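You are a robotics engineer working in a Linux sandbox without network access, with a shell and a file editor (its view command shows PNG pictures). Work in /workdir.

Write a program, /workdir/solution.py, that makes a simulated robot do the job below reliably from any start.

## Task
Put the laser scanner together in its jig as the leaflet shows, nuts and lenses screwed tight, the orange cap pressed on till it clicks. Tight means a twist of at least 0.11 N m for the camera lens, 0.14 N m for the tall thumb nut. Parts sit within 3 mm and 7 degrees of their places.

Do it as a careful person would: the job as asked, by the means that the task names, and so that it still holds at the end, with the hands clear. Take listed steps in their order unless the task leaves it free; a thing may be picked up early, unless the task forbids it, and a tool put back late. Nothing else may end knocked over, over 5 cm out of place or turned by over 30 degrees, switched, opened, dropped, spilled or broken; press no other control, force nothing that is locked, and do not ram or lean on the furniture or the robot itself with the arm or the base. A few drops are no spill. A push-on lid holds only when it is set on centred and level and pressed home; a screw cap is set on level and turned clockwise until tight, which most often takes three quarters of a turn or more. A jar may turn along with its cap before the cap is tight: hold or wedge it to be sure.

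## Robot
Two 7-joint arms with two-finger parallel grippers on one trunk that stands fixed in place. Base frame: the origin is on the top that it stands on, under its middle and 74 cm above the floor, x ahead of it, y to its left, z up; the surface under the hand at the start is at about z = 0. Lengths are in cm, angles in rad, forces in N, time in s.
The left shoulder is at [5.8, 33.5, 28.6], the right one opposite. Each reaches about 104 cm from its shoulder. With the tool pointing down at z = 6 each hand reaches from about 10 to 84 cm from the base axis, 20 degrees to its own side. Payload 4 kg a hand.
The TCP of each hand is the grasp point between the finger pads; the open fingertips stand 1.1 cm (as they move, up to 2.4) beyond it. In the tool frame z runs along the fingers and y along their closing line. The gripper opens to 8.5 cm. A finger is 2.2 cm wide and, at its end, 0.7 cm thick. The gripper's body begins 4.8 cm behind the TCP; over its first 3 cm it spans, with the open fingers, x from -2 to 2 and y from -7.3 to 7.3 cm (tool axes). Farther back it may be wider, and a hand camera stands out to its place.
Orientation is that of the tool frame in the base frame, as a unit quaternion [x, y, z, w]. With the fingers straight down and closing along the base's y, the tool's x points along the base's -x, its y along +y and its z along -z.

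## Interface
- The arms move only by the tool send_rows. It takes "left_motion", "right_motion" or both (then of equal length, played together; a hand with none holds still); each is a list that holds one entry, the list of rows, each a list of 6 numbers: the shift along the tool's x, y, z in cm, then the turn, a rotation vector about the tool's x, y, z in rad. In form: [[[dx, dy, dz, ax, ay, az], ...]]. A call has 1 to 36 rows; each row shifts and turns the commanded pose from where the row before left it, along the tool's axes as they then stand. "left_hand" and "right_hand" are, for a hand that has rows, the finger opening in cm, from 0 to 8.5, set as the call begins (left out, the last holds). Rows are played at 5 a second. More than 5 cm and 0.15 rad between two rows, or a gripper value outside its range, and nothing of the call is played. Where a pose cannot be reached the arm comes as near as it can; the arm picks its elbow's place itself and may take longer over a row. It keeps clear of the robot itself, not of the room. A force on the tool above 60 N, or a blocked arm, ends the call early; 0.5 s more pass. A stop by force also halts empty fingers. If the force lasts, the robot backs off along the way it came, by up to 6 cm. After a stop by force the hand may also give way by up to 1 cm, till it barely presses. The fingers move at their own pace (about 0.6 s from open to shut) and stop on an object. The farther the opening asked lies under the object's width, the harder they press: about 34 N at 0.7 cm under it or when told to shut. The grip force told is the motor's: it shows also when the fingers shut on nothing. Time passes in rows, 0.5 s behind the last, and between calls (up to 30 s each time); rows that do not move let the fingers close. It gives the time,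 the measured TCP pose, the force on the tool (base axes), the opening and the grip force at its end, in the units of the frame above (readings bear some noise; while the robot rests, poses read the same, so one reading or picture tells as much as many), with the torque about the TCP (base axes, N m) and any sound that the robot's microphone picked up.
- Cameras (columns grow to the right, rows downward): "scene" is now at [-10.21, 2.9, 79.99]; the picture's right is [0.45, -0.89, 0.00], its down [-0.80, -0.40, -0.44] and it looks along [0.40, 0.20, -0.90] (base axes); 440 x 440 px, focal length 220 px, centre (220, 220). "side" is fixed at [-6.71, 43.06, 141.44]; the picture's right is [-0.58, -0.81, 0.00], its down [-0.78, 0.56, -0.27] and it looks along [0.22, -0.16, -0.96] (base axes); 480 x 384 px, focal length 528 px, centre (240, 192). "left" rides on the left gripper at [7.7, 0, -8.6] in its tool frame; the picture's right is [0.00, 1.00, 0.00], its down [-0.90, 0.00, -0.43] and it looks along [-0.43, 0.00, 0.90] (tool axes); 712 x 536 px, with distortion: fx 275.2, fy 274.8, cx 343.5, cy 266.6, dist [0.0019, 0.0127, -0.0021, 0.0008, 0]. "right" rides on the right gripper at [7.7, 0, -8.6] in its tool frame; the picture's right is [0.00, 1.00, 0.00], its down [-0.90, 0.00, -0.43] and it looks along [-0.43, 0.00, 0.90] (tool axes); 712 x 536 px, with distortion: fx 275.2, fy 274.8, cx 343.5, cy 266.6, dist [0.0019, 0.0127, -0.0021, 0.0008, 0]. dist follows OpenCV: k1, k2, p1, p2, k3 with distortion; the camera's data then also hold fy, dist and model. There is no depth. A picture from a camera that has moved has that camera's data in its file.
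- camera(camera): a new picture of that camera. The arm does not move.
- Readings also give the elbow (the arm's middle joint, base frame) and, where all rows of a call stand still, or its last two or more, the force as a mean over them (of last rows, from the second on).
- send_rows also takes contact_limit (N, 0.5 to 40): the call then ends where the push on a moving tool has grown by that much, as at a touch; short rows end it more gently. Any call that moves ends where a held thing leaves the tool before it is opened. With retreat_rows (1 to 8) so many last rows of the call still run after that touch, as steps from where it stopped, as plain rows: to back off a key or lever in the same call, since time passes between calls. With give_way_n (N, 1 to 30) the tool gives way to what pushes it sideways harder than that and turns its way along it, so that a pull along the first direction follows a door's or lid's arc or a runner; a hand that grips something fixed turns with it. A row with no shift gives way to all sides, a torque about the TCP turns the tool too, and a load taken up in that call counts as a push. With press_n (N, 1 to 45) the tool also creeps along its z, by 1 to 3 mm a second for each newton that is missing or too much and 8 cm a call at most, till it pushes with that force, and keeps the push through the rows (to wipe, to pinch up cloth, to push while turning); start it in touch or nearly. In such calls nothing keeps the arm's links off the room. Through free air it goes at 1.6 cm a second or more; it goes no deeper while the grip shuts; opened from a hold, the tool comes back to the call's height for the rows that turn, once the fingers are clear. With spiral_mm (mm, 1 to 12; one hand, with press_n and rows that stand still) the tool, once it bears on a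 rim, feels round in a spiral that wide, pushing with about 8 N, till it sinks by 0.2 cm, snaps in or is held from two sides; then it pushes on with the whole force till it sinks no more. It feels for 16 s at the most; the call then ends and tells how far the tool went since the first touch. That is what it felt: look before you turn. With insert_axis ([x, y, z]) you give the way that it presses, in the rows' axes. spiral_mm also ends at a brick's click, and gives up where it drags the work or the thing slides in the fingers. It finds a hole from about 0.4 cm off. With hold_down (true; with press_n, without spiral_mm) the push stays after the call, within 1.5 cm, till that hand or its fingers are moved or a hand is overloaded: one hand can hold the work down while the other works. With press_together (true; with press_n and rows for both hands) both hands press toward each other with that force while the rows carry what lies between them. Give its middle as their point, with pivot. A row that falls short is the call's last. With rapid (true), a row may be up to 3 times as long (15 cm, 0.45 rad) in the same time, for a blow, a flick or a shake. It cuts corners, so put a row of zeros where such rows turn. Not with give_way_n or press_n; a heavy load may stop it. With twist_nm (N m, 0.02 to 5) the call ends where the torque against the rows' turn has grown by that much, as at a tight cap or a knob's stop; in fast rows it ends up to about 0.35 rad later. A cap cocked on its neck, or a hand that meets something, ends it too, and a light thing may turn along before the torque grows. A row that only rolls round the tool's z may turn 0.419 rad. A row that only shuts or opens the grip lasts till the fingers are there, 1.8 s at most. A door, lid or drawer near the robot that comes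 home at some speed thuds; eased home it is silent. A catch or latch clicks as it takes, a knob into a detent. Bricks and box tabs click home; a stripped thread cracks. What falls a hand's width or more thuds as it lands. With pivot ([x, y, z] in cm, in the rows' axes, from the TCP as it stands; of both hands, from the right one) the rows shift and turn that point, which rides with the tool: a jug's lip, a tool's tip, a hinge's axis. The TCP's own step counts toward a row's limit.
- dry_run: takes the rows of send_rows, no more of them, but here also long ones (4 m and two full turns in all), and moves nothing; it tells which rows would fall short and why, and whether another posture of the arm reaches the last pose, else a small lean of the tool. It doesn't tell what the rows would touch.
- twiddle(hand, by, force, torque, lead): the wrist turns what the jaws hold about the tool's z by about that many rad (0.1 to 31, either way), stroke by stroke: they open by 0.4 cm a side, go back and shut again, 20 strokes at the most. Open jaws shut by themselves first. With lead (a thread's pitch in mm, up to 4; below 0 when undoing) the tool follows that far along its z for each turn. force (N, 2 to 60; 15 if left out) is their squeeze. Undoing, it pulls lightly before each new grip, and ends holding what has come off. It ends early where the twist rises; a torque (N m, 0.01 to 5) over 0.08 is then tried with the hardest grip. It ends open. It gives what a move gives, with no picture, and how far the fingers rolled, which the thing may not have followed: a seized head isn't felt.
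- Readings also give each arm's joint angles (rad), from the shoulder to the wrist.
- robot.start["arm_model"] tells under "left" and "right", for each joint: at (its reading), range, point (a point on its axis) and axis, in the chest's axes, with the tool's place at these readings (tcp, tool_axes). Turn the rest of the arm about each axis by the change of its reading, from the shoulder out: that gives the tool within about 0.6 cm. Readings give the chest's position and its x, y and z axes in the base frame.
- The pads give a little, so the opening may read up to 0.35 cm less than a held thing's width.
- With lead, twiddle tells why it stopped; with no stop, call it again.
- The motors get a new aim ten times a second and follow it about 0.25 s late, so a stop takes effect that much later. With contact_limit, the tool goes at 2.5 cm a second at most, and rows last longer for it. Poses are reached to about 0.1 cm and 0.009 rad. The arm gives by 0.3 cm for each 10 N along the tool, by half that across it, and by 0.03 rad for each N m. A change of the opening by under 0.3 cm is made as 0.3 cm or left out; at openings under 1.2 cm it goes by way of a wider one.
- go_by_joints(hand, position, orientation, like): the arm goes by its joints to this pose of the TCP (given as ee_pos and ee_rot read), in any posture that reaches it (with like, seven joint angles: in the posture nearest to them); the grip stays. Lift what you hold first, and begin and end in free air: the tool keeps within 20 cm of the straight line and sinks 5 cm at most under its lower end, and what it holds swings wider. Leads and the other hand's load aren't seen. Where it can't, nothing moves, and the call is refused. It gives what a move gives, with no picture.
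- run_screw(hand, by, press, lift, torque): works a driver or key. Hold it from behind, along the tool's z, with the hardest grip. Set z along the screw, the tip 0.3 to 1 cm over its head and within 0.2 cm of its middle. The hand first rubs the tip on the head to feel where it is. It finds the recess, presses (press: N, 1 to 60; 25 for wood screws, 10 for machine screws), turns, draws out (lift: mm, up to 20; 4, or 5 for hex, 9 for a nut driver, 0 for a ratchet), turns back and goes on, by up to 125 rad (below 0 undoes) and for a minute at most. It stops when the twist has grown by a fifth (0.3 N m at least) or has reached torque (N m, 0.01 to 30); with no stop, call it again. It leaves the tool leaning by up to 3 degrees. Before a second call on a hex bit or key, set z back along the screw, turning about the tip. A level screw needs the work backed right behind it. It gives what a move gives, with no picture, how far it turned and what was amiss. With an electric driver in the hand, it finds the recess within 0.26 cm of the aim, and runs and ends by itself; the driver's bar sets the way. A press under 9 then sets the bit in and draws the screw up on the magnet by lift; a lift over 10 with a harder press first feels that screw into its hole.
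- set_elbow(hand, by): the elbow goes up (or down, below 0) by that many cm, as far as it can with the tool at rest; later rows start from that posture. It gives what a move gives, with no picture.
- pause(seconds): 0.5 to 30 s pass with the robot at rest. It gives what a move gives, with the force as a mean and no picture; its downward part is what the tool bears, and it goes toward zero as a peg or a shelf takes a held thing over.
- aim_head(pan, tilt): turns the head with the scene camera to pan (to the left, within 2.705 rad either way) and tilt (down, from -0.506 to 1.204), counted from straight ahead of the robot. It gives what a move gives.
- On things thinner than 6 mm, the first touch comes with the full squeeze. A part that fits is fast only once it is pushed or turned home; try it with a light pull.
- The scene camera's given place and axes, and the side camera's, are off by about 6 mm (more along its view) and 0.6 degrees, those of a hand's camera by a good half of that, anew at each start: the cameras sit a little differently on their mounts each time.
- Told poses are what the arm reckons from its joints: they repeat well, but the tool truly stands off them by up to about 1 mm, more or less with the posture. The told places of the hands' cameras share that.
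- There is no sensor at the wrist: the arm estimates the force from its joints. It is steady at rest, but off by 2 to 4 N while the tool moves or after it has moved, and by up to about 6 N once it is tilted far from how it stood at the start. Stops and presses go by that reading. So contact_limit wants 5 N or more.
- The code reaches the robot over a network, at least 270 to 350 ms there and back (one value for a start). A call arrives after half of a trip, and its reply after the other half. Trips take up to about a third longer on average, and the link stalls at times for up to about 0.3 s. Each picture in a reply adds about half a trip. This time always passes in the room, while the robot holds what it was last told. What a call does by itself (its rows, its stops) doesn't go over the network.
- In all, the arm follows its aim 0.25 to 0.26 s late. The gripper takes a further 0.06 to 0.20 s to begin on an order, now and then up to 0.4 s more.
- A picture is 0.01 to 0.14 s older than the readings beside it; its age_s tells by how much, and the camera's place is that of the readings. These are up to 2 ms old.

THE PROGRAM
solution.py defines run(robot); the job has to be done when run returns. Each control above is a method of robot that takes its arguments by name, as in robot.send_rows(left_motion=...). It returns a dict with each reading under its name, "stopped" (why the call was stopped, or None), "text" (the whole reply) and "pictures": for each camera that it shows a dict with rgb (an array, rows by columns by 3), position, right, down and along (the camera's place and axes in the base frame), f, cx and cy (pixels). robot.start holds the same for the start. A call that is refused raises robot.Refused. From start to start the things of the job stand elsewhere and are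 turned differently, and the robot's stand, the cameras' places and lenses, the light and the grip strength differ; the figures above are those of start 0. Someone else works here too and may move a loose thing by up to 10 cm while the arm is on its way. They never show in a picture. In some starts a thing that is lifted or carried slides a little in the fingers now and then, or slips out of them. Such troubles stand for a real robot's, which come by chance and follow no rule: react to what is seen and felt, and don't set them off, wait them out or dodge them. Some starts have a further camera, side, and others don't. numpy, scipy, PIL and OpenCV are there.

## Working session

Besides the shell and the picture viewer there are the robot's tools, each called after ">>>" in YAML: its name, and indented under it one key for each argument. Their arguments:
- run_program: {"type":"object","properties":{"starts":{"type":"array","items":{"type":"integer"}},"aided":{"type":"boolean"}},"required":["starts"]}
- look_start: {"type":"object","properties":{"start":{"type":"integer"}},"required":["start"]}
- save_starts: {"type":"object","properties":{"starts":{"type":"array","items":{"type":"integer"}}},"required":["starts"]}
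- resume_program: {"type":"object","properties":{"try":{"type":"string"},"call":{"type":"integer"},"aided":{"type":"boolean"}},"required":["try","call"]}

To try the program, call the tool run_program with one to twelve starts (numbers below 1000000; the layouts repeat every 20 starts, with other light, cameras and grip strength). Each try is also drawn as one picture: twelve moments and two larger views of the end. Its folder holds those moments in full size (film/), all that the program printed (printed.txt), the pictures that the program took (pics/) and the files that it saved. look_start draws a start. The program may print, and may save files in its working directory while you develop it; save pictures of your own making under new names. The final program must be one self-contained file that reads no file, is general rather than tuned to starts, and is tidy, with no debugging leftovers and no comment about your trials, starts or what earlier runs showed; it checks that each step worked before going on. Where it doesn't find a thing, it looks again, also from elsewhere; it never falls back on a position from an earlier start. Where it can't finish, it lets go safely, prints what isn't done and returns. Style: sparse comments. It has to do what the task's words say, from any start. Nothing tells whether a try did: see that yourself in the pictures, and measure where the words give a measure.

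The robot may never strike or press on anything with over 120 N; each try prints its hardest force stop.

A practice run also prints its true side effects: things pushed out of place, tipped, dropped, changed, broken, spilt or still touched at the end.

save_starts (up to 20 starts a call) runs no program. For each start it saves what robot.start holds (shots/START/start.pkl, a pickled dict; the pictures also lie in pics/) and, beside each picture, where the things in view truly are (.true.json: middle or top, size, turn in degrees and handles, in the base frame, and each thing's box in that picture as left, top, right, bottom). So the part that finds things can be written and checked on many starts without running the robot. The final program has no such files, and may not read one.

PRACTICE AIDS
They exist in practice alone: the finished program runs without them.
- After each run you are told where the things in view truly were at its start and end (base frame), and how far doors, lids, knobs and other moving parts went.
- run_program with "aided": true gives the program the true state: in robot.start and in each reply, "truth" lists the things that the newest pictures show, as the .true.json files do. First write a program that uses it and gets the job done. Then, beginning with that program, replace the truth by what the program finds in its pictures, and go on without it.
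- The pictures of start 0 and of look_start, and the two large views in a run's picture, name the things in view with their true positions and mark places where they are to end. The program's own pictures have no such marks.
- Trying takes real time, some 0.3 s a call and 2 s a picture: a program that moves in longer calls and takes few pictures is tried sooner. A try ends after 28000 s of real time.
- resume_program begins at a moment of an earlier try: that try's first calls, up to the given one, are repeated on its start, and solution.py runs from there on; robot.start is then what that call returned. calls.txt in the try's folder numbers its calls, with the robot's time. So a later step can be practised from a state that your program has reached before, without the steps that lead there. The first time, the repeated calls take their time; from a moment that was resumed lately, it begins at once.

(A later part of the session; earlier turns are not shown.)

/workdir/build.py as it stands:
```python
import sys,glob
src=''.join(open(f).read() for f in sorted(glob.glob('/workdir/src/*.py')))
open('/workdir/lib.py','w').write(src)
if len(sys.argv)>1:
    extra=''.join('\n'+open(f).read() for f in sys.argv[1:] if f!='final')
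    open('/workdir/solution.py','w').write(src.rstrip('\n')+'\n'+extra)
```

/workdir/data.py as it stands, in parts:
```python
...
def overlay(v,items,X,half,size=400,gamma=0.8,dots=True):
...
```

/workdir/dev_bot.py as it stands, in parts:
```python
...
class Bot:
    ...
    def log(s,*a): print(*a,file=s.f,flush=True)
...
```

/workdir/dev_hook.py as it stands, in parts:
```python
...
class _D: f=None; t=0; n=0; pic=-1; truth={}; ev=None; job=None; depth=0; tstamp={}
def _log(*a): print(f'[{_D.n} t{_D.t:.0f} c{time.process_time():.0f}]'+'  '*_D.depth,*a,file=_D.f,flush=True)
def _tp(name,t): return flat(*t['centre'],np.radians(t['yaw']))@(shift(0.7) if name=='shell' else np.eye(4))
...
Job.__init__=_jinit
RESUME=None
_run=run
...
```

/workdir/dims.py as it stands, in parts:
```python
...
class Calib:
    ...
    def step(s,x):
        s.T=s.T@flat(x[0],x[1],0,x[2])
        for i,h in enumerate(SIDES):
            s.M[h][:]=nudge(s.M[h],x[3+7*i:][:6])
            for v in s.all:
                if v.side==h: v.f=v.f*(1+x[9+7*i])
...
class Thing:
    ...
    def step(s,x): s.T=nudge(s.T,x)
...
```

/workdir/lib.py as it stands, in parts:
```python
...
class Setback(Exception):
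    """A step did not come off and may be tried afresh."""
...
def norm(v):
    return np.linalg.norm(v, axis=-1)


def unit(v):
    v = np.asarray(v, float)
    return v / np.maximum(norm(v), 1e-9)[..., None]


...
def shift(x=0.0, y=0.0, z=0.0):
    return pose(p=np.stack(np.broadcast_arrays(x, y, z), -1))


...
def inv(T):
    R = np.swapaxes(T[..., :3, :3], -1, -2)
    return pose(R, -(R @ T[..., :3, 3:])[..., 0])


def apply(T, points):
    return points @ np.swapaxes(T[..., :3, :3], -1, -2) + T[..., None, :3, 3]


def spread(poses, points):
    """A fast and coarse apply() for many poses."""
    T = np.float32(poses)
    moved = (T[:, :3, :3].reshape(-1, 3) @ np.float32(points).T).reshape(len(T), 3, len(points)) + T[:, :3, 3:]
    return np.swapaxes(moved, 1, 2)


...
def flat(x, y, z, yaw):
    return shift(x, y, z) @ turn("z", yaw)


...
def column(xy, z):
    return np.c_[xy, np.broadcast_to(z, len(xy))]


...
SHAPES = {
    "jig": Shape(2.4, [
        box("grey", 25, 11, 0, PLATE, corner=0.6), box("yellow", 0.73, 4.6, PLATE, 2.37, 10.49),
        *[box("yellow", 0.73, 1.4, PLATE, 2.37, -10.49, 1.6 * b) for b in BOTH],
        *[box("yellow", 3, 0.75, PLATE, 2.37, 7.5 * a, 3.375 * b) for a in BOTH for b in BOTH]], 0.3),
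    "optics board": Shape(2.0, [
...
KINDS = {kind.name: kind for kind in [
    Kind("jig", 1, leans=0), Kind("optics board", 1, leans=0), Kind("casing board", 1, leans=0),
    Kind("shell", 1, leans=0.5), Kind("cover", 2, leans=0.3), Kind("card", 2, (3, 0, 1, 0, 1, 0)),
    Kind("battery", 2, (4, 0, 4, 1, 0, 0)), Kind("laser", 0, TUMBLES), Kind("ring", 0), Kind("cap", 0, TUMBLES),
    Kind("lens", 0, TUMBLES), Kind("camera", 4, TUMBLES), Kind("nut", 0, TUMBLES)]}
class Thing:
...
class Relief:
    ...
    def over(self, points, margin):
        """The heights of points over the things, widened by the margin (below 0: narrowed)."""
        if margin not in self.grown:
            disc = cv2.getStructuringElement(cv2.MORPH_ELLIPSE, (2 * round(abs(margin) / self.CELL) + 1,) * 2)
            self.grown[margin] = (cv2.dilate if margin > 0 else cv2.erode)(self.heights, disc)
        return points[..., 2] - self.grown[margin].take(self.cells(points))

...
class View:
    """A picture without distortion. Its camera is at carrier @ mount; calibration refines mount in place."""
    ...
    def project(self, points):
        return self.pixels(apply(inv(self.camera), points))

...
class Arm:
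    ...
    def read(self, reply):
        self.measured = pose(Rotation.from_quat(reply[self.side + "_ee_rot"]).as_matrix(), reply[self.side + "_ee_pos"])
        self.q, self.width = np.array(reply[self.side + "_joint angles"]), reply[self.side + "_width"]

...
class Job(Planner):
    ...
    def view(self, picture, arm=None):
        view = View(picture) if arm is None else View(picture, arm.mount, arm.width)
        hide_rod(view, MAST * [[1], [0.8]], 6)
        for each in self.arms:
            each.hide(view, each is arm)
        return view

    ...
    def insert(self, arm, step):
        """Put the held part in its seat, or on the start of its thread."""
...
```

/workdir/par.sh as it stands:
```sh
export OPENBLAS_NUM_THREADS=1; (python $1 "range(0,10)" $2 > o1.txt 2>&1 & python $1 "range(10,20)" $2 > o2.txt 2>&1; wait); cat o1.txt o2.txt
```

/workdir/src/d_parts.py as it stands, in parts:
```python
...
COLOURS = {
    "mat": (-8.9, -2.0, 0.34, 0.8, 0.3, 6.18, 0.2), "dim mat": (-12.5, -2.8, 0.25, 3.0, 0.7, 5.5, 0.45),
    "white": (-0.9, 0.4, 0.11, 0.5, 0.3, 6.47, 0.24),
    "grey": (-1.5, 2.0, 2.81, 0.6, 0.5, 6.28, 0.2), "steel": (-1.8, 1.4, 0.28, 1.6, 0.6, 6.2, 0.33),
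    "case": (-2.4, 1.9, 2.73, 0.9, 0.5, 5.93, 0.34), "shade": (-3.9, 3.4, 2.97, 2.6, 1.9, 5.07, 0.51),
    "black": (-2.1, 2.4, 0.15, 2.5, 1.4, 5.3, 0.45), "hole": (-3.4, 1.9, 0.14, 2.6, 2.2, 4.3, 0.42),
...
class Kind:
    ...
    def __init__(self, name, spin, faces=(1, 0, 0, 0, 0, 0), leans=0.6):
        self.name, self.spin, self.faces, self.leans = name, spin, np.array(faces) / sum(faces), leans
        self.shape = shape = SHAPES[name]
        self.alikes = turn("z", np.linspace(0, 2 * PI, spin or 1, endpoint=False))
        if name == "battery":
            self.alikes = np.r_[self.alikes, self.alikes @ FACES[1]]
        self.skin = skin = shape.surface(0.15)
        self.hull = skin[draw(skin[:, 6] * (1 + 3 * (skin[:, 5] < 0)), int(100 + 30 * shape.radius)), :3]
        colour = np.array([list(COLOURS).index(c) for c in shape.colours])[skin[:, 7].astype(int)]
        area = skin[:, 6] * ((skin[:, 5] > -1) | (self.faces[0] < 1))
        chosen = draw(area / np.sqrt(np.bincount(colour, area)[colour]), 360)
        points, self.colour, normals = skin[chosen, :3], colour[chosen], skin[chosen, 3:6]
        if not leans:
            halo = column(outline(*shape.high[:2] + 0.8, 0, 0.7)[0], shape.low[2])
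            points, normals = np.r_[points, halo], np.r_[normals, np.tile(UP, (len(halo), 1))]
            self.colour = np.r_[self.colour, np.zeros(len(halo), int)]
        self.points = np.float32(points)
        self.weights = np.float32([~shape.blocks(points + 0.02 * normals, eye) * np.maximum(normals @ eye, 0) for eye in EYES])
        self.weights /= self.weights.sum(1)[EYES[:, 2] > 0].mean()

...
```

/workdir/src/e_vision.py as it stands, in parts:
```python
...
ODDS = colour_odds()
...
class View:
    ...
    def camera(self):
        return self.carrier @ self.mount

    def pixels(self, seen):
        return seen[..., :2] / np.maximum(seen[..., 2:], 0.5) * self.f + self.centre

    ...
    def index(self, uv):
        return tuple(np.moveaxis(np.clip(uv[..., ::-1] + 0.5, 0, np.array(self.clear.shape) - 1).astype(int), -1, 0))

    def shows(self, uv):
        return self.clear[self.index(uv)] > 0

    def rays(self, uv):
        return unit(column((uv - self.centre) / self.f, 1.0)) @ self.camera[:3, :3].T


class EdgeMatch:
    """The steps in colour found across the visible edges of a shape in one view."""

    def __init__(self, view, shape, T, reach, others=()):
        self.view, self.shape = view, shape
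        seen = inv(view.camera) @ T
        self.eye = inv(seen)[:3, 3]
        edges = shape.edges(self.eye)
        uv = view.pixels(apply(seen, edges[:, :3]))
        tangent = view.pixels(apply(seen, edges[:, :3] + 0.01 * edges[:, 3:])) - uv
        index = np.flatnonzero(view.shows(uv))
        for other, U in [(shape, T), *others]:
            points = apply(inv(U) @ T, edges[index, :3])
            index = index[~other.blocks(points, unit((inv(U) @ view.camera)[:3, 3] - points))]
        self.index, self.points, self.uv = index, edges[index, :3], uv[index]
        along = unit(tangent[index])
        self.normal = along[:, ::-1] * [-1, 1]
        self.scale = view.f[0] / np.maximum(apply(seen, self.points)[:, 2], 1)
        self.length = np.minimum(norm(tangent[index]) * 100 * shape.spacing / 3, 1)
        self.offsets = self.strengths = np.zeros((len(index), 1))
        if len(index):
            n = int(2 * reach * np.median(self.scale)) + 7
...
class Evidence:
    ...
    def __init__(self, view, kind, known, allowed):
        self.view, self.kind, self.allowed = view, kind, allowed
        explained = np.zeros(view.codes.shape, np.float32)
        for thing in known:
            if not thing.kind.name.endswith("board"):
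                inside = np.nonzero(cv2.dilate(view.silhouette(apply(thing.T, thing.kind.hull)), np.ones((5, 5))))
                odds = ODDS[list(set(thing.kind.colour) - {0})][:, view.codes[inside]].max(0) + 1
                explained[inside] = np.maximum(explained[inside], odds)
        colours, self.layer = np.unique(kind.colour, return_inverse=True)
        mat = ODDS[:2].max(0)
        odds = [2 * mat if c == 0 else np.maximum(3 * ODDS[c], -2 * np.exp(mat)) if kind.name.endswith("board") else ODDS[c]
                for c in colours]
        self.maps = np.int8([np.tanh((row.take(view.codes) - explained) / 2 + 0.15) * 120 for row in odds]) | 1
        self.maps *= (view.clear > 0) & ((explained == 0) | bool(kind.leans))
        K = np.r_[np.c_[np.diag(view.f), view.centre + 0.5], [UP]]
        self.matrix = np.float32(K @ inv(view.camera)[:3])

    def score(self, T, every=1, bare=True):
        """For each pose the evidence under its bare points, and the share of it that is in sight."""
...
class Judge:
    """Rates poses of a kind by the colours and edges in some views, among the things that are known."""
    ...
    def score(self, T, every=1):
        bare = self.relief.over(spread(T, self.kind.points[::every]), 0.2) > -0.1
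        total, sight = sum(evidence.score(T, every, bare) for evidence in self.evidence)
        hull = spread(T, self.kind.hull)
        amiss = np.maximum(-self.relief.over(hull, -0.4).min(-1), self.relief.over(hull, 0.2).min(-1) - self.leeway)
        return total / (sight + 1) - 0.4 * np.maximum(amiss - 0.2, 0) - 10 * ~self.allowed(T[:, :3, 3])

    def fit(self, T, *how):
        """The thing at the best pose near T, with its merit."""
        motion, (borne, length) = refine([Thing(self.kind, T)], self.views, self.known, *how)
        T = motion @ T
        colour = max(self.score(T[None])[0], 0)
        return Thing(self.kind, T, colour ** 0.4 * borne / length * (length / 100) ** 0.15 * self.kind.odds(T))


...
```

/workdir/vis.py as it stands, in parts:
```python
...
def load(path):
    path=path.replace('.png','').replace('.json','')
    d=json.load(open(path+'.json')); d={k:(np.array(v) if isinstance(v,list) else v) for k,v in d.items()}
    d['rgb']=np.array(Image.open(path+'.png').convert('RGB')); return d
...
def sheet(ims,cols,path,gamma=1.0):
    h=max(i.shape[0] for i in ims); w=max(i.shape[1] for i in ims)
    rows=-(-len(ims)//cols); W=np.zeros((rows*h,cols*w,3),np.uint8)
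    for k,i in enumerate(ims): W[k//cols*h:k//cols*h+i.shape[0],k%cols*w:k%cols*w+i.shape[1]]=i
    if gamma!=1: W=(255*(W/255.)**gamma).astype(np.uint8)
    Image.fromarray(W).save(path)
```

>>> run_program:
  starts: [18,17,5]
  aided: true

```text
start 18: the program ran to its end; ended at 3474 s after 1135 calls; force stops 0; side effects: none; picture: runs/013_start18/film.png
truly, at the start (base frame, cm): assembly jig middle [36.1, 9.0, 1.2], turned -5.0 degrees; back shell middle [43.3, 40.4, 4.1], turned -83.0 degrees; flat battery middle [24.2, 43.8, 2.1], turned -83.0 degrees; circuit card middle [25.8, 32.4, 2.1], turned -83.0 degrees; front cover middle [30.5, 44.1, 1.9], turned -85.0 degrees; laser module middle [26.4, -12.3, 2.9], turned -135.0 degrees; camera module middle [41.6, -30.3, 2.9], turned 13.0 degrees; lamp ring middle [37.5, -20.7, 1.3], turned -113.0 degrees; camera module middle [26.1, -24.9, 2.9], turned 167.0 degrees; lamp ring middle [34.5, -29.7, 1.3], turned -30.0 degrees; camera lens middle [24.4, -17.7, 2.5], turned 137.0 degrees; tall thumb nut middle [46.9, -29.1, 2.0], turned -88.0 degrees; camera lens middle [23.8, -31.3, 2.5], turned 113.0 degrees; tall thumb nut middle [43.3, -9.4, 1.2], turned -137.0 degrees; laser window cap middle [37.7, -10.7, 1.1], turned -1.0 degrees; laser scanner leaflet middle [63.3, 1.8, 13.3], turned -91.0 degrees
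truly, at the end (base frame, cm): assembly jig middle [36.1, 9.0, 1.2], turned -5.0 degrees; back shell middle [35.4, 9.0, 4.0], turned -5.0 degrees; flat battery middle [24.2, 43.8, 2.1], turned -83.0 degrees; circuit card middle [36.3, 10.8, 3.2], turned 175.0 degrees; front cover middle [30.5, 44.1, 1.9], turned -85.0 degrees; laser module middle [26.4, -12.3, 2.9], turned -135.0 degrees; camera module middle [41.6, -30.3, 2.9], turned 13.0 degrees; lamp ring middle [37.5, -20.7, 1.3], turned -113.0 degrees; camera module middle [26.1, -24.9, 2.9], turned 167.0 degrees; lamp ring middle [34.5, -29.7, 1.3], turned -30.0 degrees; camera lens middle [24.4, -17.7, 2.5], turned 137.0 degrees; tall thumb nut middle [46.9, -29.1, 2.0], turned -88.0 degrees; camera lens middle [23.8, -31.3, 2.5], turned 113.0 degrees; tall thumb nut middle [43.3, -9.4, 1.2], turned -137.0 degrees; laser window cap middle [37.7, -10.7, 1.1], turned -1.0 degrees; casing parts board middle [34.9, 39.1, 0.8], turned -83.0 degrees
Not done: card, battery, laser, camera, camera, cover, nut, nut, ring, ring, cap, lens, lens; no card is to be found.

start 17: the program ran to its end; ended at 3485 s after 1132 calls; force stops 0; side effects: none; picture: runs/013_start17/film.png
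truly, at the start (base frame, cm): assembly jig middle [27.2, 6.2, 1.2], turned -148.0 degrees; back shell middle [43.1, 33.5, 4.1], turned -91.0 degrees; flat battery middle [24.8, 39.8, 2.1], turned -91.0 degrees; circuit card middle [24.5, 28.3, 2.1], turned -91.0 degrees; front cover middle [33.6, 33.5, 1.9], turned -91.0 degrees; laser module middle [23.9, -27.3, 2.9], turned 151.0 degrees; camera module middle [35.8, -25.1, 2.9], turned 166.0 degrees; lamp ring middle [36.0, -12.7, 1.3], turned 159.0 degrees; camera module middle [32.4, -31.4, 2.9], turned -162.0 degrees; lamp ring middle [43.2, -30.8, 1.3], turned 50.0 degrees; camera lens middle [29.7, -11.9, 2.5], turned -88.0 degrees; tall thumb nut middle [25.6, -10.7, 2.0], turned -178.0 degrees; camera lens middle [53.7, -21.7, 1.4], turned -91.0 degrees; tall thumb nut middle [46.0, -10.2, 2.0], turned 139.0 degrees; laser window cap middle [25.7, -19.1, 1.5], turned 122.0 degrees; optics parts board middle [36.4, -22.0, 1.0], turned -90.0 degrees
truly, at the end (base frame, cm): assembly jig middle [27.2, 6.2, 1.2], turned -148.0 degrees; back shell middle [27.8, 6.6, 4.0], turned -148.0 degrees; flat battery middle [24.8, 39.8, 2.1], turned -91.0 degrees; circuit card middle [28.2, 4.7, 3.2], turned -148.0 degrees; front cover middle [33.6, 33.5, 1.9], turned -91.0 degrees; laser module middle [23.9, -27.3, 2.9], turned 151.0 degrees; camera module middle [35.8, -25.1, 2.9], turned 166.0 degrees; lamp ring middle [36.0, -12.7, 1.3], turned 159.0 degrees; camera module middle [32.4, -31.4, 2.9], turned -162.0 degrees; lamp ring middle [43.2, -30.8, 1.3], turned 50.0 degrees; camera lens middle [29.7, -11.9, 2.5], turned -88.0 degrees; tall thumb nut middle [25.6, -10.7, 2.0], turned -178.0 degrees; camera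 lens middle [53.7, -21.7, 1.4], turned -91.0 degrees; tall thumb nut middle [46.0, -10.2, 2.0], turned 139.0 degrees; laser window cap middle [25.7, -19.1, 1.5], turned 122.0 degrees; casing parts board middle [34.6, 33.5, 0.8], turned -91.0 degrees
Not done: card, battery, laser, camera, camera, cover, nut, nut, ring, ring, cap, lens, lens; no card is to be found.

start 5: the program ran to its end; ended at 3555 s after 1142 calls; force stops 0; side effects: none; picture: runs/013_start5/film.png
truly, at the start (base frame, cm): assembly jig middle [35.5, 22.2, 1.2], turned -105.0 degrees; back shell middle [39.3, 52.3, 3.9], turned 98.0 degrees; flat battery middle [24.1, 59.8, 2.1], turned -71.0 degrees; circuit card middle [21.4, 43.5, 2.1], turned -90.0 degrees; front cover middle [30.4, 49.0, 1.9], turned -90.0 degrees; laser module middle [38.0, -18.8, 2.9], turned 32.0 degrees; camera module middle [27.7, -13.1, 2.9], turned 109.0 degrees; lamp ring middle [33.4, 0.5, 1.3], turned -90.0 degrees; camera module middle [45.4, -9.7, 2.6], turned 120.0 degrees; lamp ring middle [18.0, 0.2, 1.1], turned 29.0 degrees; camera lens middle [39.8, -0.8, 2.5], turned 30.0 degrees; tall thumb nut middle [21.2, -10.5, 2.0], turned 171.0 degrees; camera lens middle [45.5, -23.5, 1.4], turned -159.0 degrees; tall thumb nut middle [33.2, -17.8, 2.0], turned 47.0 degrees; laser window cap middle [27.9, 0.6, 1.5], turned -69.0 degrees; laser scanner leaflet middle [56.7, 17.1, 13.3], turned -90.0 degrees
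truly, at the end (base frame, cm): assembly jig middle [35.5, 22.2, 1.2], turned -105.0 degrees; back shell middle [35.7, 22.9, 4.0], turned -105.0 degrees; flat battery middle [24.1, 59.8, 2.1], turned -71.0 degrees; circuit card middle [37.4, 21.7, 3.2], turned -105.0 degrees; front cover middle [30.4, 49.0, 1.9], turned -90.0 degrees; laser module middle [38.0, -18.8, 2.9], turned 32.0 degrees; camera module middle [27.7, -13.1, 2.9], turned 109.0 degrees; lamp ring middle [33.4, 0.5, 1.3], turned -90.0 degrees; camera module middle [45.4, -9.7, 2.6], turned 120.0 degrees; lamp ring middle [18.0, 0.2, 1.1], turned 29.0 degrees; camera lens middle [39.8, -0.8, 2.5], turned 30.0 degrees; tall thumb nut middle [21.2, -10.5, 2.0], turned 171.0 degrees; camera lens middle [45.5, -23.5, 1.4], turned -159.0 degrees; tall thumb nut middle [33.2, -17.8, 2.0], turned 46.0 degrees; laser window cap middle [27.9, 0.6, 1.5], turned -69.0 degrees; casing parts board middle [31.4, 49.0, 0.8], turned -90.0 degrees
Not done: card, battery, laser, camera, camera, cover, nut, nut, ring, ring, cap, lens, lens; no card is to be found.
```

```bash
cd /workdir && head -120 runs/013_start18/log.txt | cut -c1-260
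```

```text
[1 t2 c4]   . aim_head right {'pan': -0.35, 'tilt': 1.0} p [ 46.49 -28.16  33.05] F [ 0.3  0.2 -0.2] w 8.53 g 0.0  
[3 t4 c4]   . aim_head right {'pan': 0.55, 'tilt': 1.0} p [ 46.49 -28.16  33.05] F [0.2 0.1 0. ] w 8.53 g 0.1  
[4 t4 c4]   room 74 -61 73 [53.5  2.   0. ] [63.3, 1.8, 13.3]
[28 t62 c5]   room 75 -61 73 [54.5  1.   0. ] [63.3, 1.8, 13.3]
[28 t62 c7]   find ['jig'] pics 9
[28 t62 c7]      0.71 jig [35.93  8.97  1.22] tilt 0 | true tilt 0 err [-0.17 -0.03  0.02] dyaw -0.1
[43 t115 c15]   find ['shell', 'cover'] pics 15
[43 t115 c15]      0.87 cover [30.37 43.89  1.84] tilt 1 | true tilt 0 err [-0.13 -0.21 -0.06] dyaw -0.5
[43 t115 c15]      0.82 shell [43.37 39.56  4.12] tilt 0 | true tilt 0 err [-0.01 -0.14  0.02] dyaw 0.4
[43 t115 c25]   find ['optics board', 'casing board'] pics 15
[43 t115 c25]      1.01 optics board [ 36.02 -23.53   0.99] tilt 0 | true tilt 0 err [-0.08 -0.13 -0.01] dyaw 0.2
[43 t115 c25]      0.98 casing board [34.85 38.95  0.78] tilt 0 | true tilt 0 err [-0.05 -0.15 -0.02] dyaw 0.6
[43 t115 c29]   find ['card', 'battery'] pics 15
[43 t115 c29]      0.60 battery [24.24 43.55  1.87] tilt 5 | true tilt 0 err [ 0.04 -0.25 -0.23] dyaw 0.5
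[43 t115 c29]      0.47 card [25.64 32.13  2.03] tilt 0 | true tilt 0 err [-0.16 -0.27 -0.07] dyaw 0.1
[43 t115 c33]   find ['laser', 'ring', 'ring', 'cap'] pics 15
[43 t115 c33]      0.82 ring [ 37.53 -20.83   1.24] tilt 0 | true tilt 0 err [ 0.03 -0.13 -0.06]
[43 t115 c33]      0.78 ring [ 34.4  -29.84   1.24] tilt 0 | true tilt 0 err [-0.1  -0.14 -0.06]
[43 t115 c33]      0.73 laser [ 26.38 -12.46   3.  ] tilt 1 | true tilt 0 err [-0.02 -0.16  0.1 ]
[43 t115 c33]      0.61 cap [ 37.66 -10.86   1.27] tilt 32 | true tilt 31 err [-0.04 -0.16  0.17]
[43 t115 c41]   find ['camera', 'camera', 'nut', 'nut', 'lens', 'lens'] pics 15
[43 t115 c41]      0.62 nut [ 46.86 -29.17   1.95] tilt 0 | true tilt 0 err [-0.04 -0.07 -0.05]
[43 t115 c41]      0.59 lens [ 24.38 -17.86   2.44] tilt 0 | true tilt 0 err [-0.02 -0.16 -0.06]
[43 t115 c41]      0.57 lens [ 23.79 -31.44   2.5 ] tilt 3 | true tilt 0 err [-0.01 -0.14 -0.  ]
[43 t115 c41]      0.52 camera [ 26.   -25.06   2.89] tilt 0 | true tilt 0 err [-0.1  -0.16 -0.01] dyaw -0.9
[43 t115 c41]      0.49 camera [ 41.52 -30.4    2.89] tilt 0 | true tilt 0 err [-0.08 -0.1  -0.01] dyaw 0.3
[43 t115 c41]      0.48 nut [43.27 -9.54  1.16] tilt 0 | true tilt 0 err [-0.03 -0.14 -0.04]
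[43 t115 c41] jig jig [36.03  8.86  1.22] tilt 0 | true tilt 0 err [-0.07 -0.14  0.02] dyaw 0.3
[43 t115 c41] mount [-0.4   0.1   0.12] [ 0.31  0.36 -0.31]
[43 t115 c41] mount [-0.02 -0.01 -0.31] [ 0.47  0.34 -0.33]
[43 t115 c41] === attempt Step(name='shell', x=0, y=0, foot=0, entry=0.9, host='jig')
[43 t115 c41]   plan left w5.8 play 1.4 cost 1.8 lean 0 hold [-0.    0.   -0.26] seat
[49 t154 c46]   find ['shell'] pics [17, 18, 19]
[49 t154 c46]      0.89 shell [43.35 39.51  4.22] tilt 1 | true tilt 0 err [-0.04 -0.2   0.12] dyaw 0.6
[49 t154 c46]   plan left w5.8 play 1.4 cost 1.8 lean 1 hold [-0.    0.   -0.26] seat
[49 t154 c46]   pick
[50 t160 c46]     . send_rows left {'left_hand': 7.199999999999999} p [45.01 43.58 12.49] F [ 0.9 -0.7  0.4] w 7.24 g 0.1  
[52 t168 c46]     fit pick 0.74 pics [20] moved [-0.01  0.14 -0.12] 0.7deg shell [43.34 39.65  4.1 ] tilt 0 | true tilt 0 err [-0.04 -0.06  0.  ] dyaw 0.6
[54 t172 c46]     . send_rows left {'contact_limit': 8} p [43.5  39.81  3.89] F [-0.3 -0.9  1.6] w 7.24 g 0.0  
[55 t174 c46]     . send_rows left {'left_hand': 0.0} p [43.48 39.83  3.88] F [1.5 0.1 1.7] w 5.81 g 30.8  
[56 t176 c46]   insert
[61 t187 c46]     held merit 0.51 moved [-0.01 -0.   -0.05] [-0.04  0.25 -0.01] shell [35.91  8.74  6.23] tilt 0 | true tilt 0 err [-0.19 -0.1   0.03] dyaw 0.4 err [-0.11 -0.12 -0.02]
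[61 t187 c46]     align dz 0.05 moved [-0.09 -0.  ] jig [35.94  8.86  1.22] tilt 0 | true tilt 0 err [-0.16 -0.14  0.02] dyaw 0.3
[63 t191 c46]       . send_rows left {'contact_limit': 5} p [36.    9.01  3.83] F [ 0.1 -1.1 -2.2] w 5.81 g 31.2 STOP stopped in row 9 (left hand): the force on the tool changed by as much as was asked; the commanded pose now lies on the row's line, as far alo
[63 t191 c46]     lower stopped 0.08 above
[64 t193 c46]     . send_rows left {'press_n': 8} p [36.03  8.99  3.75] F [-2.1  0.5  7.7] w 5.81 g 30.8  
[65 t195 c46]   . send_rows left {'left_hand': 6.6} p [36.02  8.99  3.75] F [ 0.3 -0.8  0.4] w 6.63 g 0.1  
[66 t197 c46]   review
[67 t199 c46]     . send_rows left {'left_hand': 8.5} p [36.06  9.    9.36] F [ 1.7 -1.1  0.3] w 8.53 g 0.0  
[73 t205 c47]     align dz 0.00 moved [ 0.08 -0.03] jig [36.02  8.82  1.22] tilt 0 | true tilt 0 err [-0.08 -0.18  0.02] dyaw 0.3
[73 t205 c47]     fit review 0.66 pics [22, 23, 24] moved [-0.03  0.01  0.08] 0.6deg shell [35.99  8.83  4.08] tilt 1 | true tilt 0 err [-0.11 -0.21  0.08] dyaw 0.4
[73 t205 c47] === attempt Step(name='card', x=0, y=1.84, foot=0.35, entry=0.9, host='shell')
[73 t205 c47]   plan right w0.3 play 1.4 cost 2.0 lean 0 hold [ 0.   -0.    2.58] seat
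[83 t228 c49]   find ['card'] pics [25, 26, 27]
[83 t228 c49]      0.62 card [25.7  32.18  2.13] tilt 3 | true tilt 0 err [-0.1  -0.22  0.03] dyaw 0.6
[83 t228 c49]   plan right w0.3 play 1.4 cost 1.7 lean 3 hold [ 0.   -0.    2.58] seat
[83 t228 c49]   pick
[84 t231 c49]     . send_rows right {'right_hand': 1.7} p [25.03 33.63 11.34] F [ 1.4 -0.8 -0.1] w 1.73 g 0.2  
[86 t234 c49]     fit pick 0.35 pics [28] moved [0.02 0.04 0.  ] 0.5deg card [25.72 32.22  2.13] tilt 3 | true tilt 0 err [-0.08 -0.18  0.03] dyaw 0.3
[88 t238 c49]     . send_rows right {'contact_limit': 8} p [25.93 32.34  4.71] F [ 1.1 -1.8  1.6] w 1.73 g 0.1  
[89 t239 c49]     . send_rows right {'right_hand': 0.0} p [25.94 32.33  4.69] F [ 1.1 -1.4  1.8] w 0.27 g 26.7  
[90 t241 c49]   insert
[95 t250 c49]     held merit 0.21 moved [-0.02  0.07  0.  ] [ 0.08 -0.51  0.12] card [36.06 10.51  5.34] tilt 1 | true tilt 1 err [-0.14 -0.19  0.04] dyaw -0.6 err [-0.05 -0.06  0.04]
[95 t250 c49]     align dz 0.06 moved [-0.04  0.02] jig [35.98  8.84  1.22] tilt 0 | true tilt 0 err [-0.12 -0.16  0.02] dyaw 0.2
[97 t255 c49]       . send_rows right {'contact_limit': 5} p [36.17 10.79  5.81] F [ 0.9 -1.1  1.6] w 0.27 g 26.6 STOP stopped in row 10 (right hand): the force on the tool changed by as much as was asked; the commanded pose now lies on the row's line, as far 
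[97 t255 c49]     lower stopped 0.07 above
[98 t257 c49]     . send_rows right {'press_n': 8} p [36.19 10.87  5.81] F [ 0.2 -2.6  6.7] w 0.27 g 25.7  
[99 t259 c49]   . send_rows right {'right_hand': 1.1} p [36.19 10.86  5.81] F [ 1.1 -1.1  1. ] w 1.09 g 0.1  
[100 t260 c49]   review
[101 t262 c49]     . send_rows right {'right_hand': 8.5} p [36.1  10.79 11.44] F [ 0.8  0.1 -2.6] w 8.53 g 0.0  
[107 t270 c50]     align dz 0.06 moved [ 0.05 -0.01] jig [36.03  8.83  1.22] tilt 0 | true tilt 0 err [-0.07 -0.17  0.02] dyaw 0.2
[107 t270 c50]     fit review 0.00 pics [30, 31, 32] moved [ 0.02 -0.01  0.1 ] 1.6deg card [36.17 10.64  3.2 ] tilt 2 | true tilt 0 err [-0.13 -0.16 -0.  ] dyaw 0.2
[107 t270 c50] !!! SETBACK Setback the card is not in its place @ ['assemble', 'attempt', 'review']
[107 t270 c50] === attempt Step(name='card', x=0, y=1.84, foot=0.35, entry=0.9, host='shell')
[113 t278 c51]   find ['card'] pics [33, 34, 35]
[113 t278 c52]   find ['card'] pics [33, 34, 35]
[113 t278 c52]   survey
[134 t325 c55]     find ['cover'] pics 9
[134 t325 c55]        0.95 cover [30.42 43.9   1.87] tilt 0 | true tilt 0 err [-0.08 -0.2  -0.03] dyaw -0.5
[134 t325 c57]     find ['card', 'battery'] pics 9
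[134 t325 c57]        0.67 battery [24.28 43.62  1.65] tilt 9 | true tilt 0 err [ 0.08 -0.18 -0.45] dyaw 0.8
[134 t325 c58]     find ['card'] pics 9
[134 t325 c60]     find ['laser', 'ring', 'ring', 'cap'] pics 9
[134 t325 c60]        0.94 ring [ 37.48 -20.75   1.24] tilt 0 | true tilt 0 err [-0.02 -0.05 -0.06]
[134 t325 c60]        0.87 ring [ 34.39 -29.79   1.24] tilt 0 | true tilt 0 err [-0.11 -0.09 -0.06]
[134 t325 c60]        0.73 cap [ 37.68 -10.8    1.21] tilt 33 | true tilt 31 err [-0.02 -0.1   0.11]
[134 t325 c60]        0.69 laser [ 26.4  -12.48   2.89] tilt 0 | true tilt 0 err [-0.   -0.18 -0.01]
[134 t325 c69]     find ['camera', 'camera', 'nut', 'nut', 'lens', 'lens'] pics 9
[134 t325 c69]        0.66 lens [ 23.81 -31.45   2.44] tilt 0 | true tilt 0 err [ 0.01 -0.15 -0.06]
[134 t325 c69]        0.65 lens [ 24.44 -17.87   2.43] tilt 0 | true tilt 0 err [ 0.04 -0.17 -0.07]
[134 t325 c69]        0.62 camera [ 26.06 -25.08   2.89] tilt 0 | true tilt 0 err [-0.04 -0.18 -0.01] dyaw 0.0
[134 t325 c69]        0.58 nut [ 46.82 -29.14   1.95] tilt 0 | true tilt 0 err [-0.08 -0.04 -0.05]
[134 t325 c69]        0.54 camera [ 41.54 -30.39   2.89] tilt 0 | true tilt 0 err [-0.06 -0.09 -0.01] dyaw -1.7
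[134 t325 c69]        0.52 nut [43.22 -9.46  1.16] tilt 0 | true tilt 0 err [-0.08 -0.06 -0.04]
[134 t325 c69]   survey
[154 t396 c72]     find ['cover'] pics 9
[154 t396 c72]        0.95 cover [30.43 43.88  1.87] tilt 0 | true tilt 0 err [-0.07 -0.22 -0.03] dyaw -0.3
[154 t396 c75]     find ['card', 'battery'] pics 9
[154 t396 c75]        0.77 battery [24.36 43.6   1.76] tilt 10 | true tilt 0 err [ 0.16 -0.2  -0.34] dyaw 1.0
[154 t396 c75]     find ['card'] pics 9
[154 t396 c78]     find ['laser', 'ring', 'ring', 'cap'] pics 9
[154 t396 c78]        0.87 ring [ 37.49 -20.81   1.24] tilt 0 | true tilt 0 err [-0.01 -0.11 -0.06]
[154 t396 c78]        0.82 ring [ 34.44 -29.79   1.24] tilt 0 | true tilt 0 err [-0.06 -0.09 -0.06]
[154 t396 c78]        0.67 cap [ 37.65 -10.8    1.18] tilt 30 | true tilt 31 err [-0.05 -0.1   0.08]
[154 t396 c78]        0.61 laser [ 26.38 -12.46   2.89] tilt 0 | true tilt 0 err [-0.02 -0.16 -0.01]
[154 t396 c85]     find ['camera', 'camera', 'nut', 'nut', 'lens', 'lens'] pics 9
[154 t396 c85]        0.70 lens [ 24.42 -17.87   2.44] tilt 0 | true tilt 0 err [ 0.02 -0.17 -0.06]
[154 t396 c85]        0.63 lens [ 23.72 -31.45   2.44] tilt 0 | true tilt 0 err [-0.08 -0.15 -0.06]
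[154 t396 c85]        0.58 camera [ 26.   -25.05   2.89] tilt 0 | true tilt 0 err [-0.1  -0.15 -0.01] dyaw 0.3
[154 t396 c85]        0.55 nut [43.24 -9.49  1.16] tilt 0 | true tilt 0 err [-0.06 -0.09 -0.04]
[154 t396 c85]        0.49 camera [ 41.54 -30.41   2.89] tilt 0 | true tilt 0 err [-0.06 -0.11 -0.01] dyaw -0.7
[154 t396 c85]        0.46 nut [ 46.86 -29.2    1.95] tilt 0 | true tilt 0 err [-0.04 -0.1  -0.05]
[154 t396 c85]   survey
[175 t459 c89]     find ['cover'] pics 9
[175 t459 c89]        0.95 cover [30.4 43.9  1.8] tilt 1 | true tilt 0 err [-0.1 -0.2 -0.1] dyaw -0.2
[175 t459 c91]     find ['card', 'battery'] pics 9
[175 t459 c91]        0.71 battery [24.34 43.62  1.81] tilt 8 | true tilt 0 err [ 0.14 -0.18 -0.29] dyaw 1.0
[175 t459 c92]     find ['card'] pics 9
[175 t459 c94]     find ['laser', 'ring', 'ring', 'cap'] pics 9
[175 t459 c94]        0.79 ring [ 37.49 -20.81   1.44] tilt 1 | true tilt 0 err [-0.01 -0.11  0.14]
```

```bash
cd /workdir
cat > ev.py <<'EOF'
from data import *
def events(d):
    f=open(f'/workdir/runs/{d}/events.pkl','rb')
    while True:
        try: yield pickle.load(f)
        except (EOFError,pickle.UnpicklingError): return
_files={}
def picfile(d,no):
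    if d not in _files: _files[d]=[f for f in sorted(glob.glob(f'/workdir/runs/{d}/pics/*.png'),key=lambda f:int(os.path.basename(f).split('_')[0])) if '/000_' not in f]
    return _files[d][no]
def views(d,e):
    out=[]
    for l in e['views']:
        v=View(vis.load(picfile(d,l['no'])),l['mount']); v.carrier=l['carrier']; v.no=l['no']
        v.clear=np.unpackbits(l['clear'])[:v.clear.size].reshape(l['shape']); out.append(v)
    return out
def things(L): return [Thing(KINDS[n],T,m) for n,T,m in L]
def tpose(name,t): return flat(*t['centre'],np.radians(t['yaw']))@(shift(0.7) if name=='shell' else np.eye(4))
def shade(v,im_only=False):
    w=View.__new__(View); w.__dict__.update(v.__dict__); w.rgb=np.where(v.clear[...,None]>0,v.rgb,(v.rgb*0.5+np.array([90,0,0])).astype(np.uint8)); return w
EOF
python - <<'EOF'
import sys; sys.path.insert(0,'/workdir')
from ev import *
d='013_start18'; E=list(events(d)); ims=[]
for e in E:
    if e['what']=='fit review' and e['name']=='card':
        ims+=[overlay(shade(v),[(SHAPES['card'],e['T'])],e['T'][:3,3],6,400) for v in views(d,e)]; break
for e in E:
    if e['what']=='held':
        n,T,_=e['held'][0]; P=e['tool']@T; ims+=[overlay(shade(v),[(SHAPES[n],P)],P[:3,3],7 if n=='card' else 12,400) for v in views(d,e)]
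for e in E:
    if e['what']=='fit pick' and e['name']=='card': ims+=[overlay(shade(v),[(SHAPES['card'],e['T'])],e['T'][:3,3],7,400) for v in views(d,e)]
vis.sheet(ims[:6],3,'/workdir/v/a.png')
EOF
```

```text
(no output)
```

View /workdir/v/a.png

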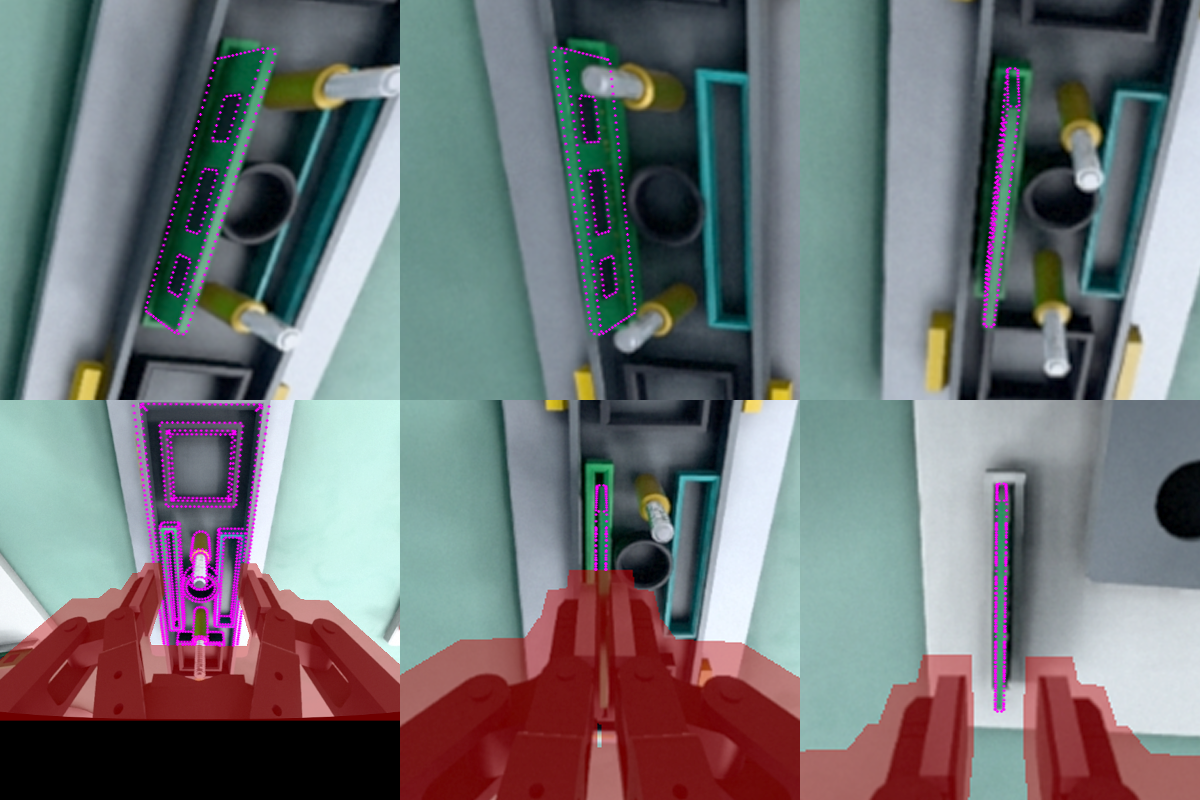

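```bash
cd /workdir && python - <<'EOF'
p='src/e_vision.py'; s=open(p).read()
def rep(a,b,new):
    global s
    i=s.index(a); j=s.index(b,i); s=s[:i]+new+s[j:]
rep('        explained = np.zeros(view.codes.shape','        colours, self.layer','''        explained = view.explained([thing for thing in known if not thing.kind.name.endswith("board")])
''')
rep('    def rays(self, uv):','class EdgeMatch','''    def rays(self, uv):
        return unit(column((uv - self.centre) / self.f, 1.0)) @ self.camera[:3, :3].T

    def explained(self, things):
        """For each pixel, how well it has a colour that the things put there or close by."""
        rows = [np.zeros((0, 4))]
        for thing in things:
            seen, skin = inv(self.camera) @ thing.T, thing.kind.skin
            if self.shows(self.pixels(apply(seen, thing.kind.hull))).any():
                facing = np.sum((inv(seen)[:3, 3] - skin[:, :3]) * skin[:, 3:6], 1) > 0
                rows.append(np.c_[apply(seen, skin[facing, :3]), thing.kind.paint[facing]])
        rows = np.concatenate(rows)
        rows = rows[np.argsort(-rows[:, 2])]
        i, j = self.index(self.pixels(rows[:, :3]))
        paint = np.zeros(np.array(self.codes.shape) // 3 + 1, np.uint8)
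        paint[i // 3, j // 3] = rows[:, 3]
        odds = np.zeros(self.codes.shape, np.float32)
        for colour in np.unique(paint)[1:]:
            near = cv2.dilate(np.uint8(paint == colour), np.ones((3, 3))).repeat(3, 0).repeat(3, 1)
            where = near[:odds.shape[0], :odds.shape[1]] > 0
            odds[where] = np.maximum(odds[where], ODDS[colour, self.codes[where]] + 1)
        return odds


''')
open(p,'w').write(s)
p='src/d_parts.py'; s=open(p).read()
s=s.replace("        colour = np.array([list(COLOURS)","        self.paint = colour = np.array([list(COLOURS)")
open(p,'w').write(s)
p='dev_hook.py'; s=open(p).read()
s=s.replace("RESUME=None","""CAP=3
_rec=Job.recover
def _recover(j,e):
    k=len(j.placed); _D.tstamp[k]=_D.tstamp.get(k,0)+1
    _rec(j,e)
    if _D.tstamp[k]>=CAP or 'to be found' in str(e): raise Setback('DEV CAP '+str(e))
Job.recover=_recover
_sv=Job.survey
def _survey(j):
    _D.tstamp['s']=_D.tstamp.get('s',0)+1
    if _D.tstamp['s']>3: raise Setback('DEV none to be found')
    _sv(j)
Job.survey=_survey
_rv=Job.review
def _review(j,arm,step):
    try: _rv(j,arm,step)
    except Setback as e:
        seat=j.seat(step)
        if 'its place' in str(e) and any(norm((_tp(step.name,t)-seat)[:3,3])<0.45 for t in _D.now.get(step.name,[])):
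            _log('!!! REVIEW WRONG',step.name); j.loose.pop(); j.placed.append(Thing(KINDS[step.name],seat))
        else: raise
Job.review=_review
RESUME=None""")
open(p,'w').write(s)
EOF
python build.py dev_hook.py; python - <<'EOF'
import sys,time; sys.path.insert(0,'/workdir')
from ev import *
for d in ('013_start18','013_start17','013_start5'):
  for e in events(d):
    if e['what']=='fit review':
        V=views(d,e); t=time.time(); J=Judge(KINDS[e['name']],V,things(e['known'])); th=J.fit(e['T']); print(d,e['name'],J.score(th.T[None]),th.merit,time.time()-t)
    if e['n']>110: break
EOF
(time bash par.sh t12.py) 2>&1 | grep -v "s$"
```

```text
013_start18 shell [0.33] 0.6986868333244642 0.3102836608886719
013_start18 card [-0.1] 0.0 0.14792394638061523
013_start17 shell [0.54] 0.8731485113889462 0.3058052062988281
013_start17 card [-0.05] 0.0 0.14288806915283203
013_start5 shell [0.35] 0.790271360297912 0.3161497116088867
013_start5 card [-0.23] 0.0 0.15306949615478516
0 19s BAD [nut 0.37 d0.5 a171 9/180]
4 23s BAD [lens 0.23 d0.6 a90 180/90]
9 20s BAD [lens 0.27 d0.5 a90 180/90]
14 20s BAD [optics board 0.74 d0.1 a180 0/0]
```

```bash
cd /workdir && python - <<'EOF'
import sys,time; sys.path.insert(0,'/workdir')
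from ev import *
d='013_start18'
for e in events(d):
    if e['what']=='fit review' and e['name']=='card':
        V=views(d,e); K=KINDS['card']; J=Judge(K,V,things(e['known'])); T=J.fit(e['T']).T[None]
        hull=spread(T,K.hull); print(J.relief.over(hull,-0.4).min(),J.relief.over(hull,0.2).min(),J.leeway)
        bare=J.relief.over(spread(T,K.points),0.2)>-0.1
        ims=[]
        for ev in J.evidence:
            print(ev.score(T,1,bare).ravel()); v=ev.view
            uv=v.project(T[:,:3,3])[0].astype(int); sl=np.s_[uv[1]-70:uv[1]+70,uv[0]-70:uv[0]+70]
            ims+=[cv2.resize(a,None,fx=2.5,fy=2.5,interpolation=0) for a in [v.rgb[sl]]+[np.repeat(np.uint8(m[sl].astype(int)+128)[...,None],3,2) for m in ev.maps]]
        vis.sheet(ims,3,'v/a.png'); print(np.unique(K.colour),[list(COLOURS)[i] for i in np.unique(K.colour)])
        break
EOF
```

```text
0.09189546 -0.7881292 0.0
[-0.06  0.82]
[-0.14  0.82]
[-0.14  0.88]
[ 7 11] ['black', 'card']
```

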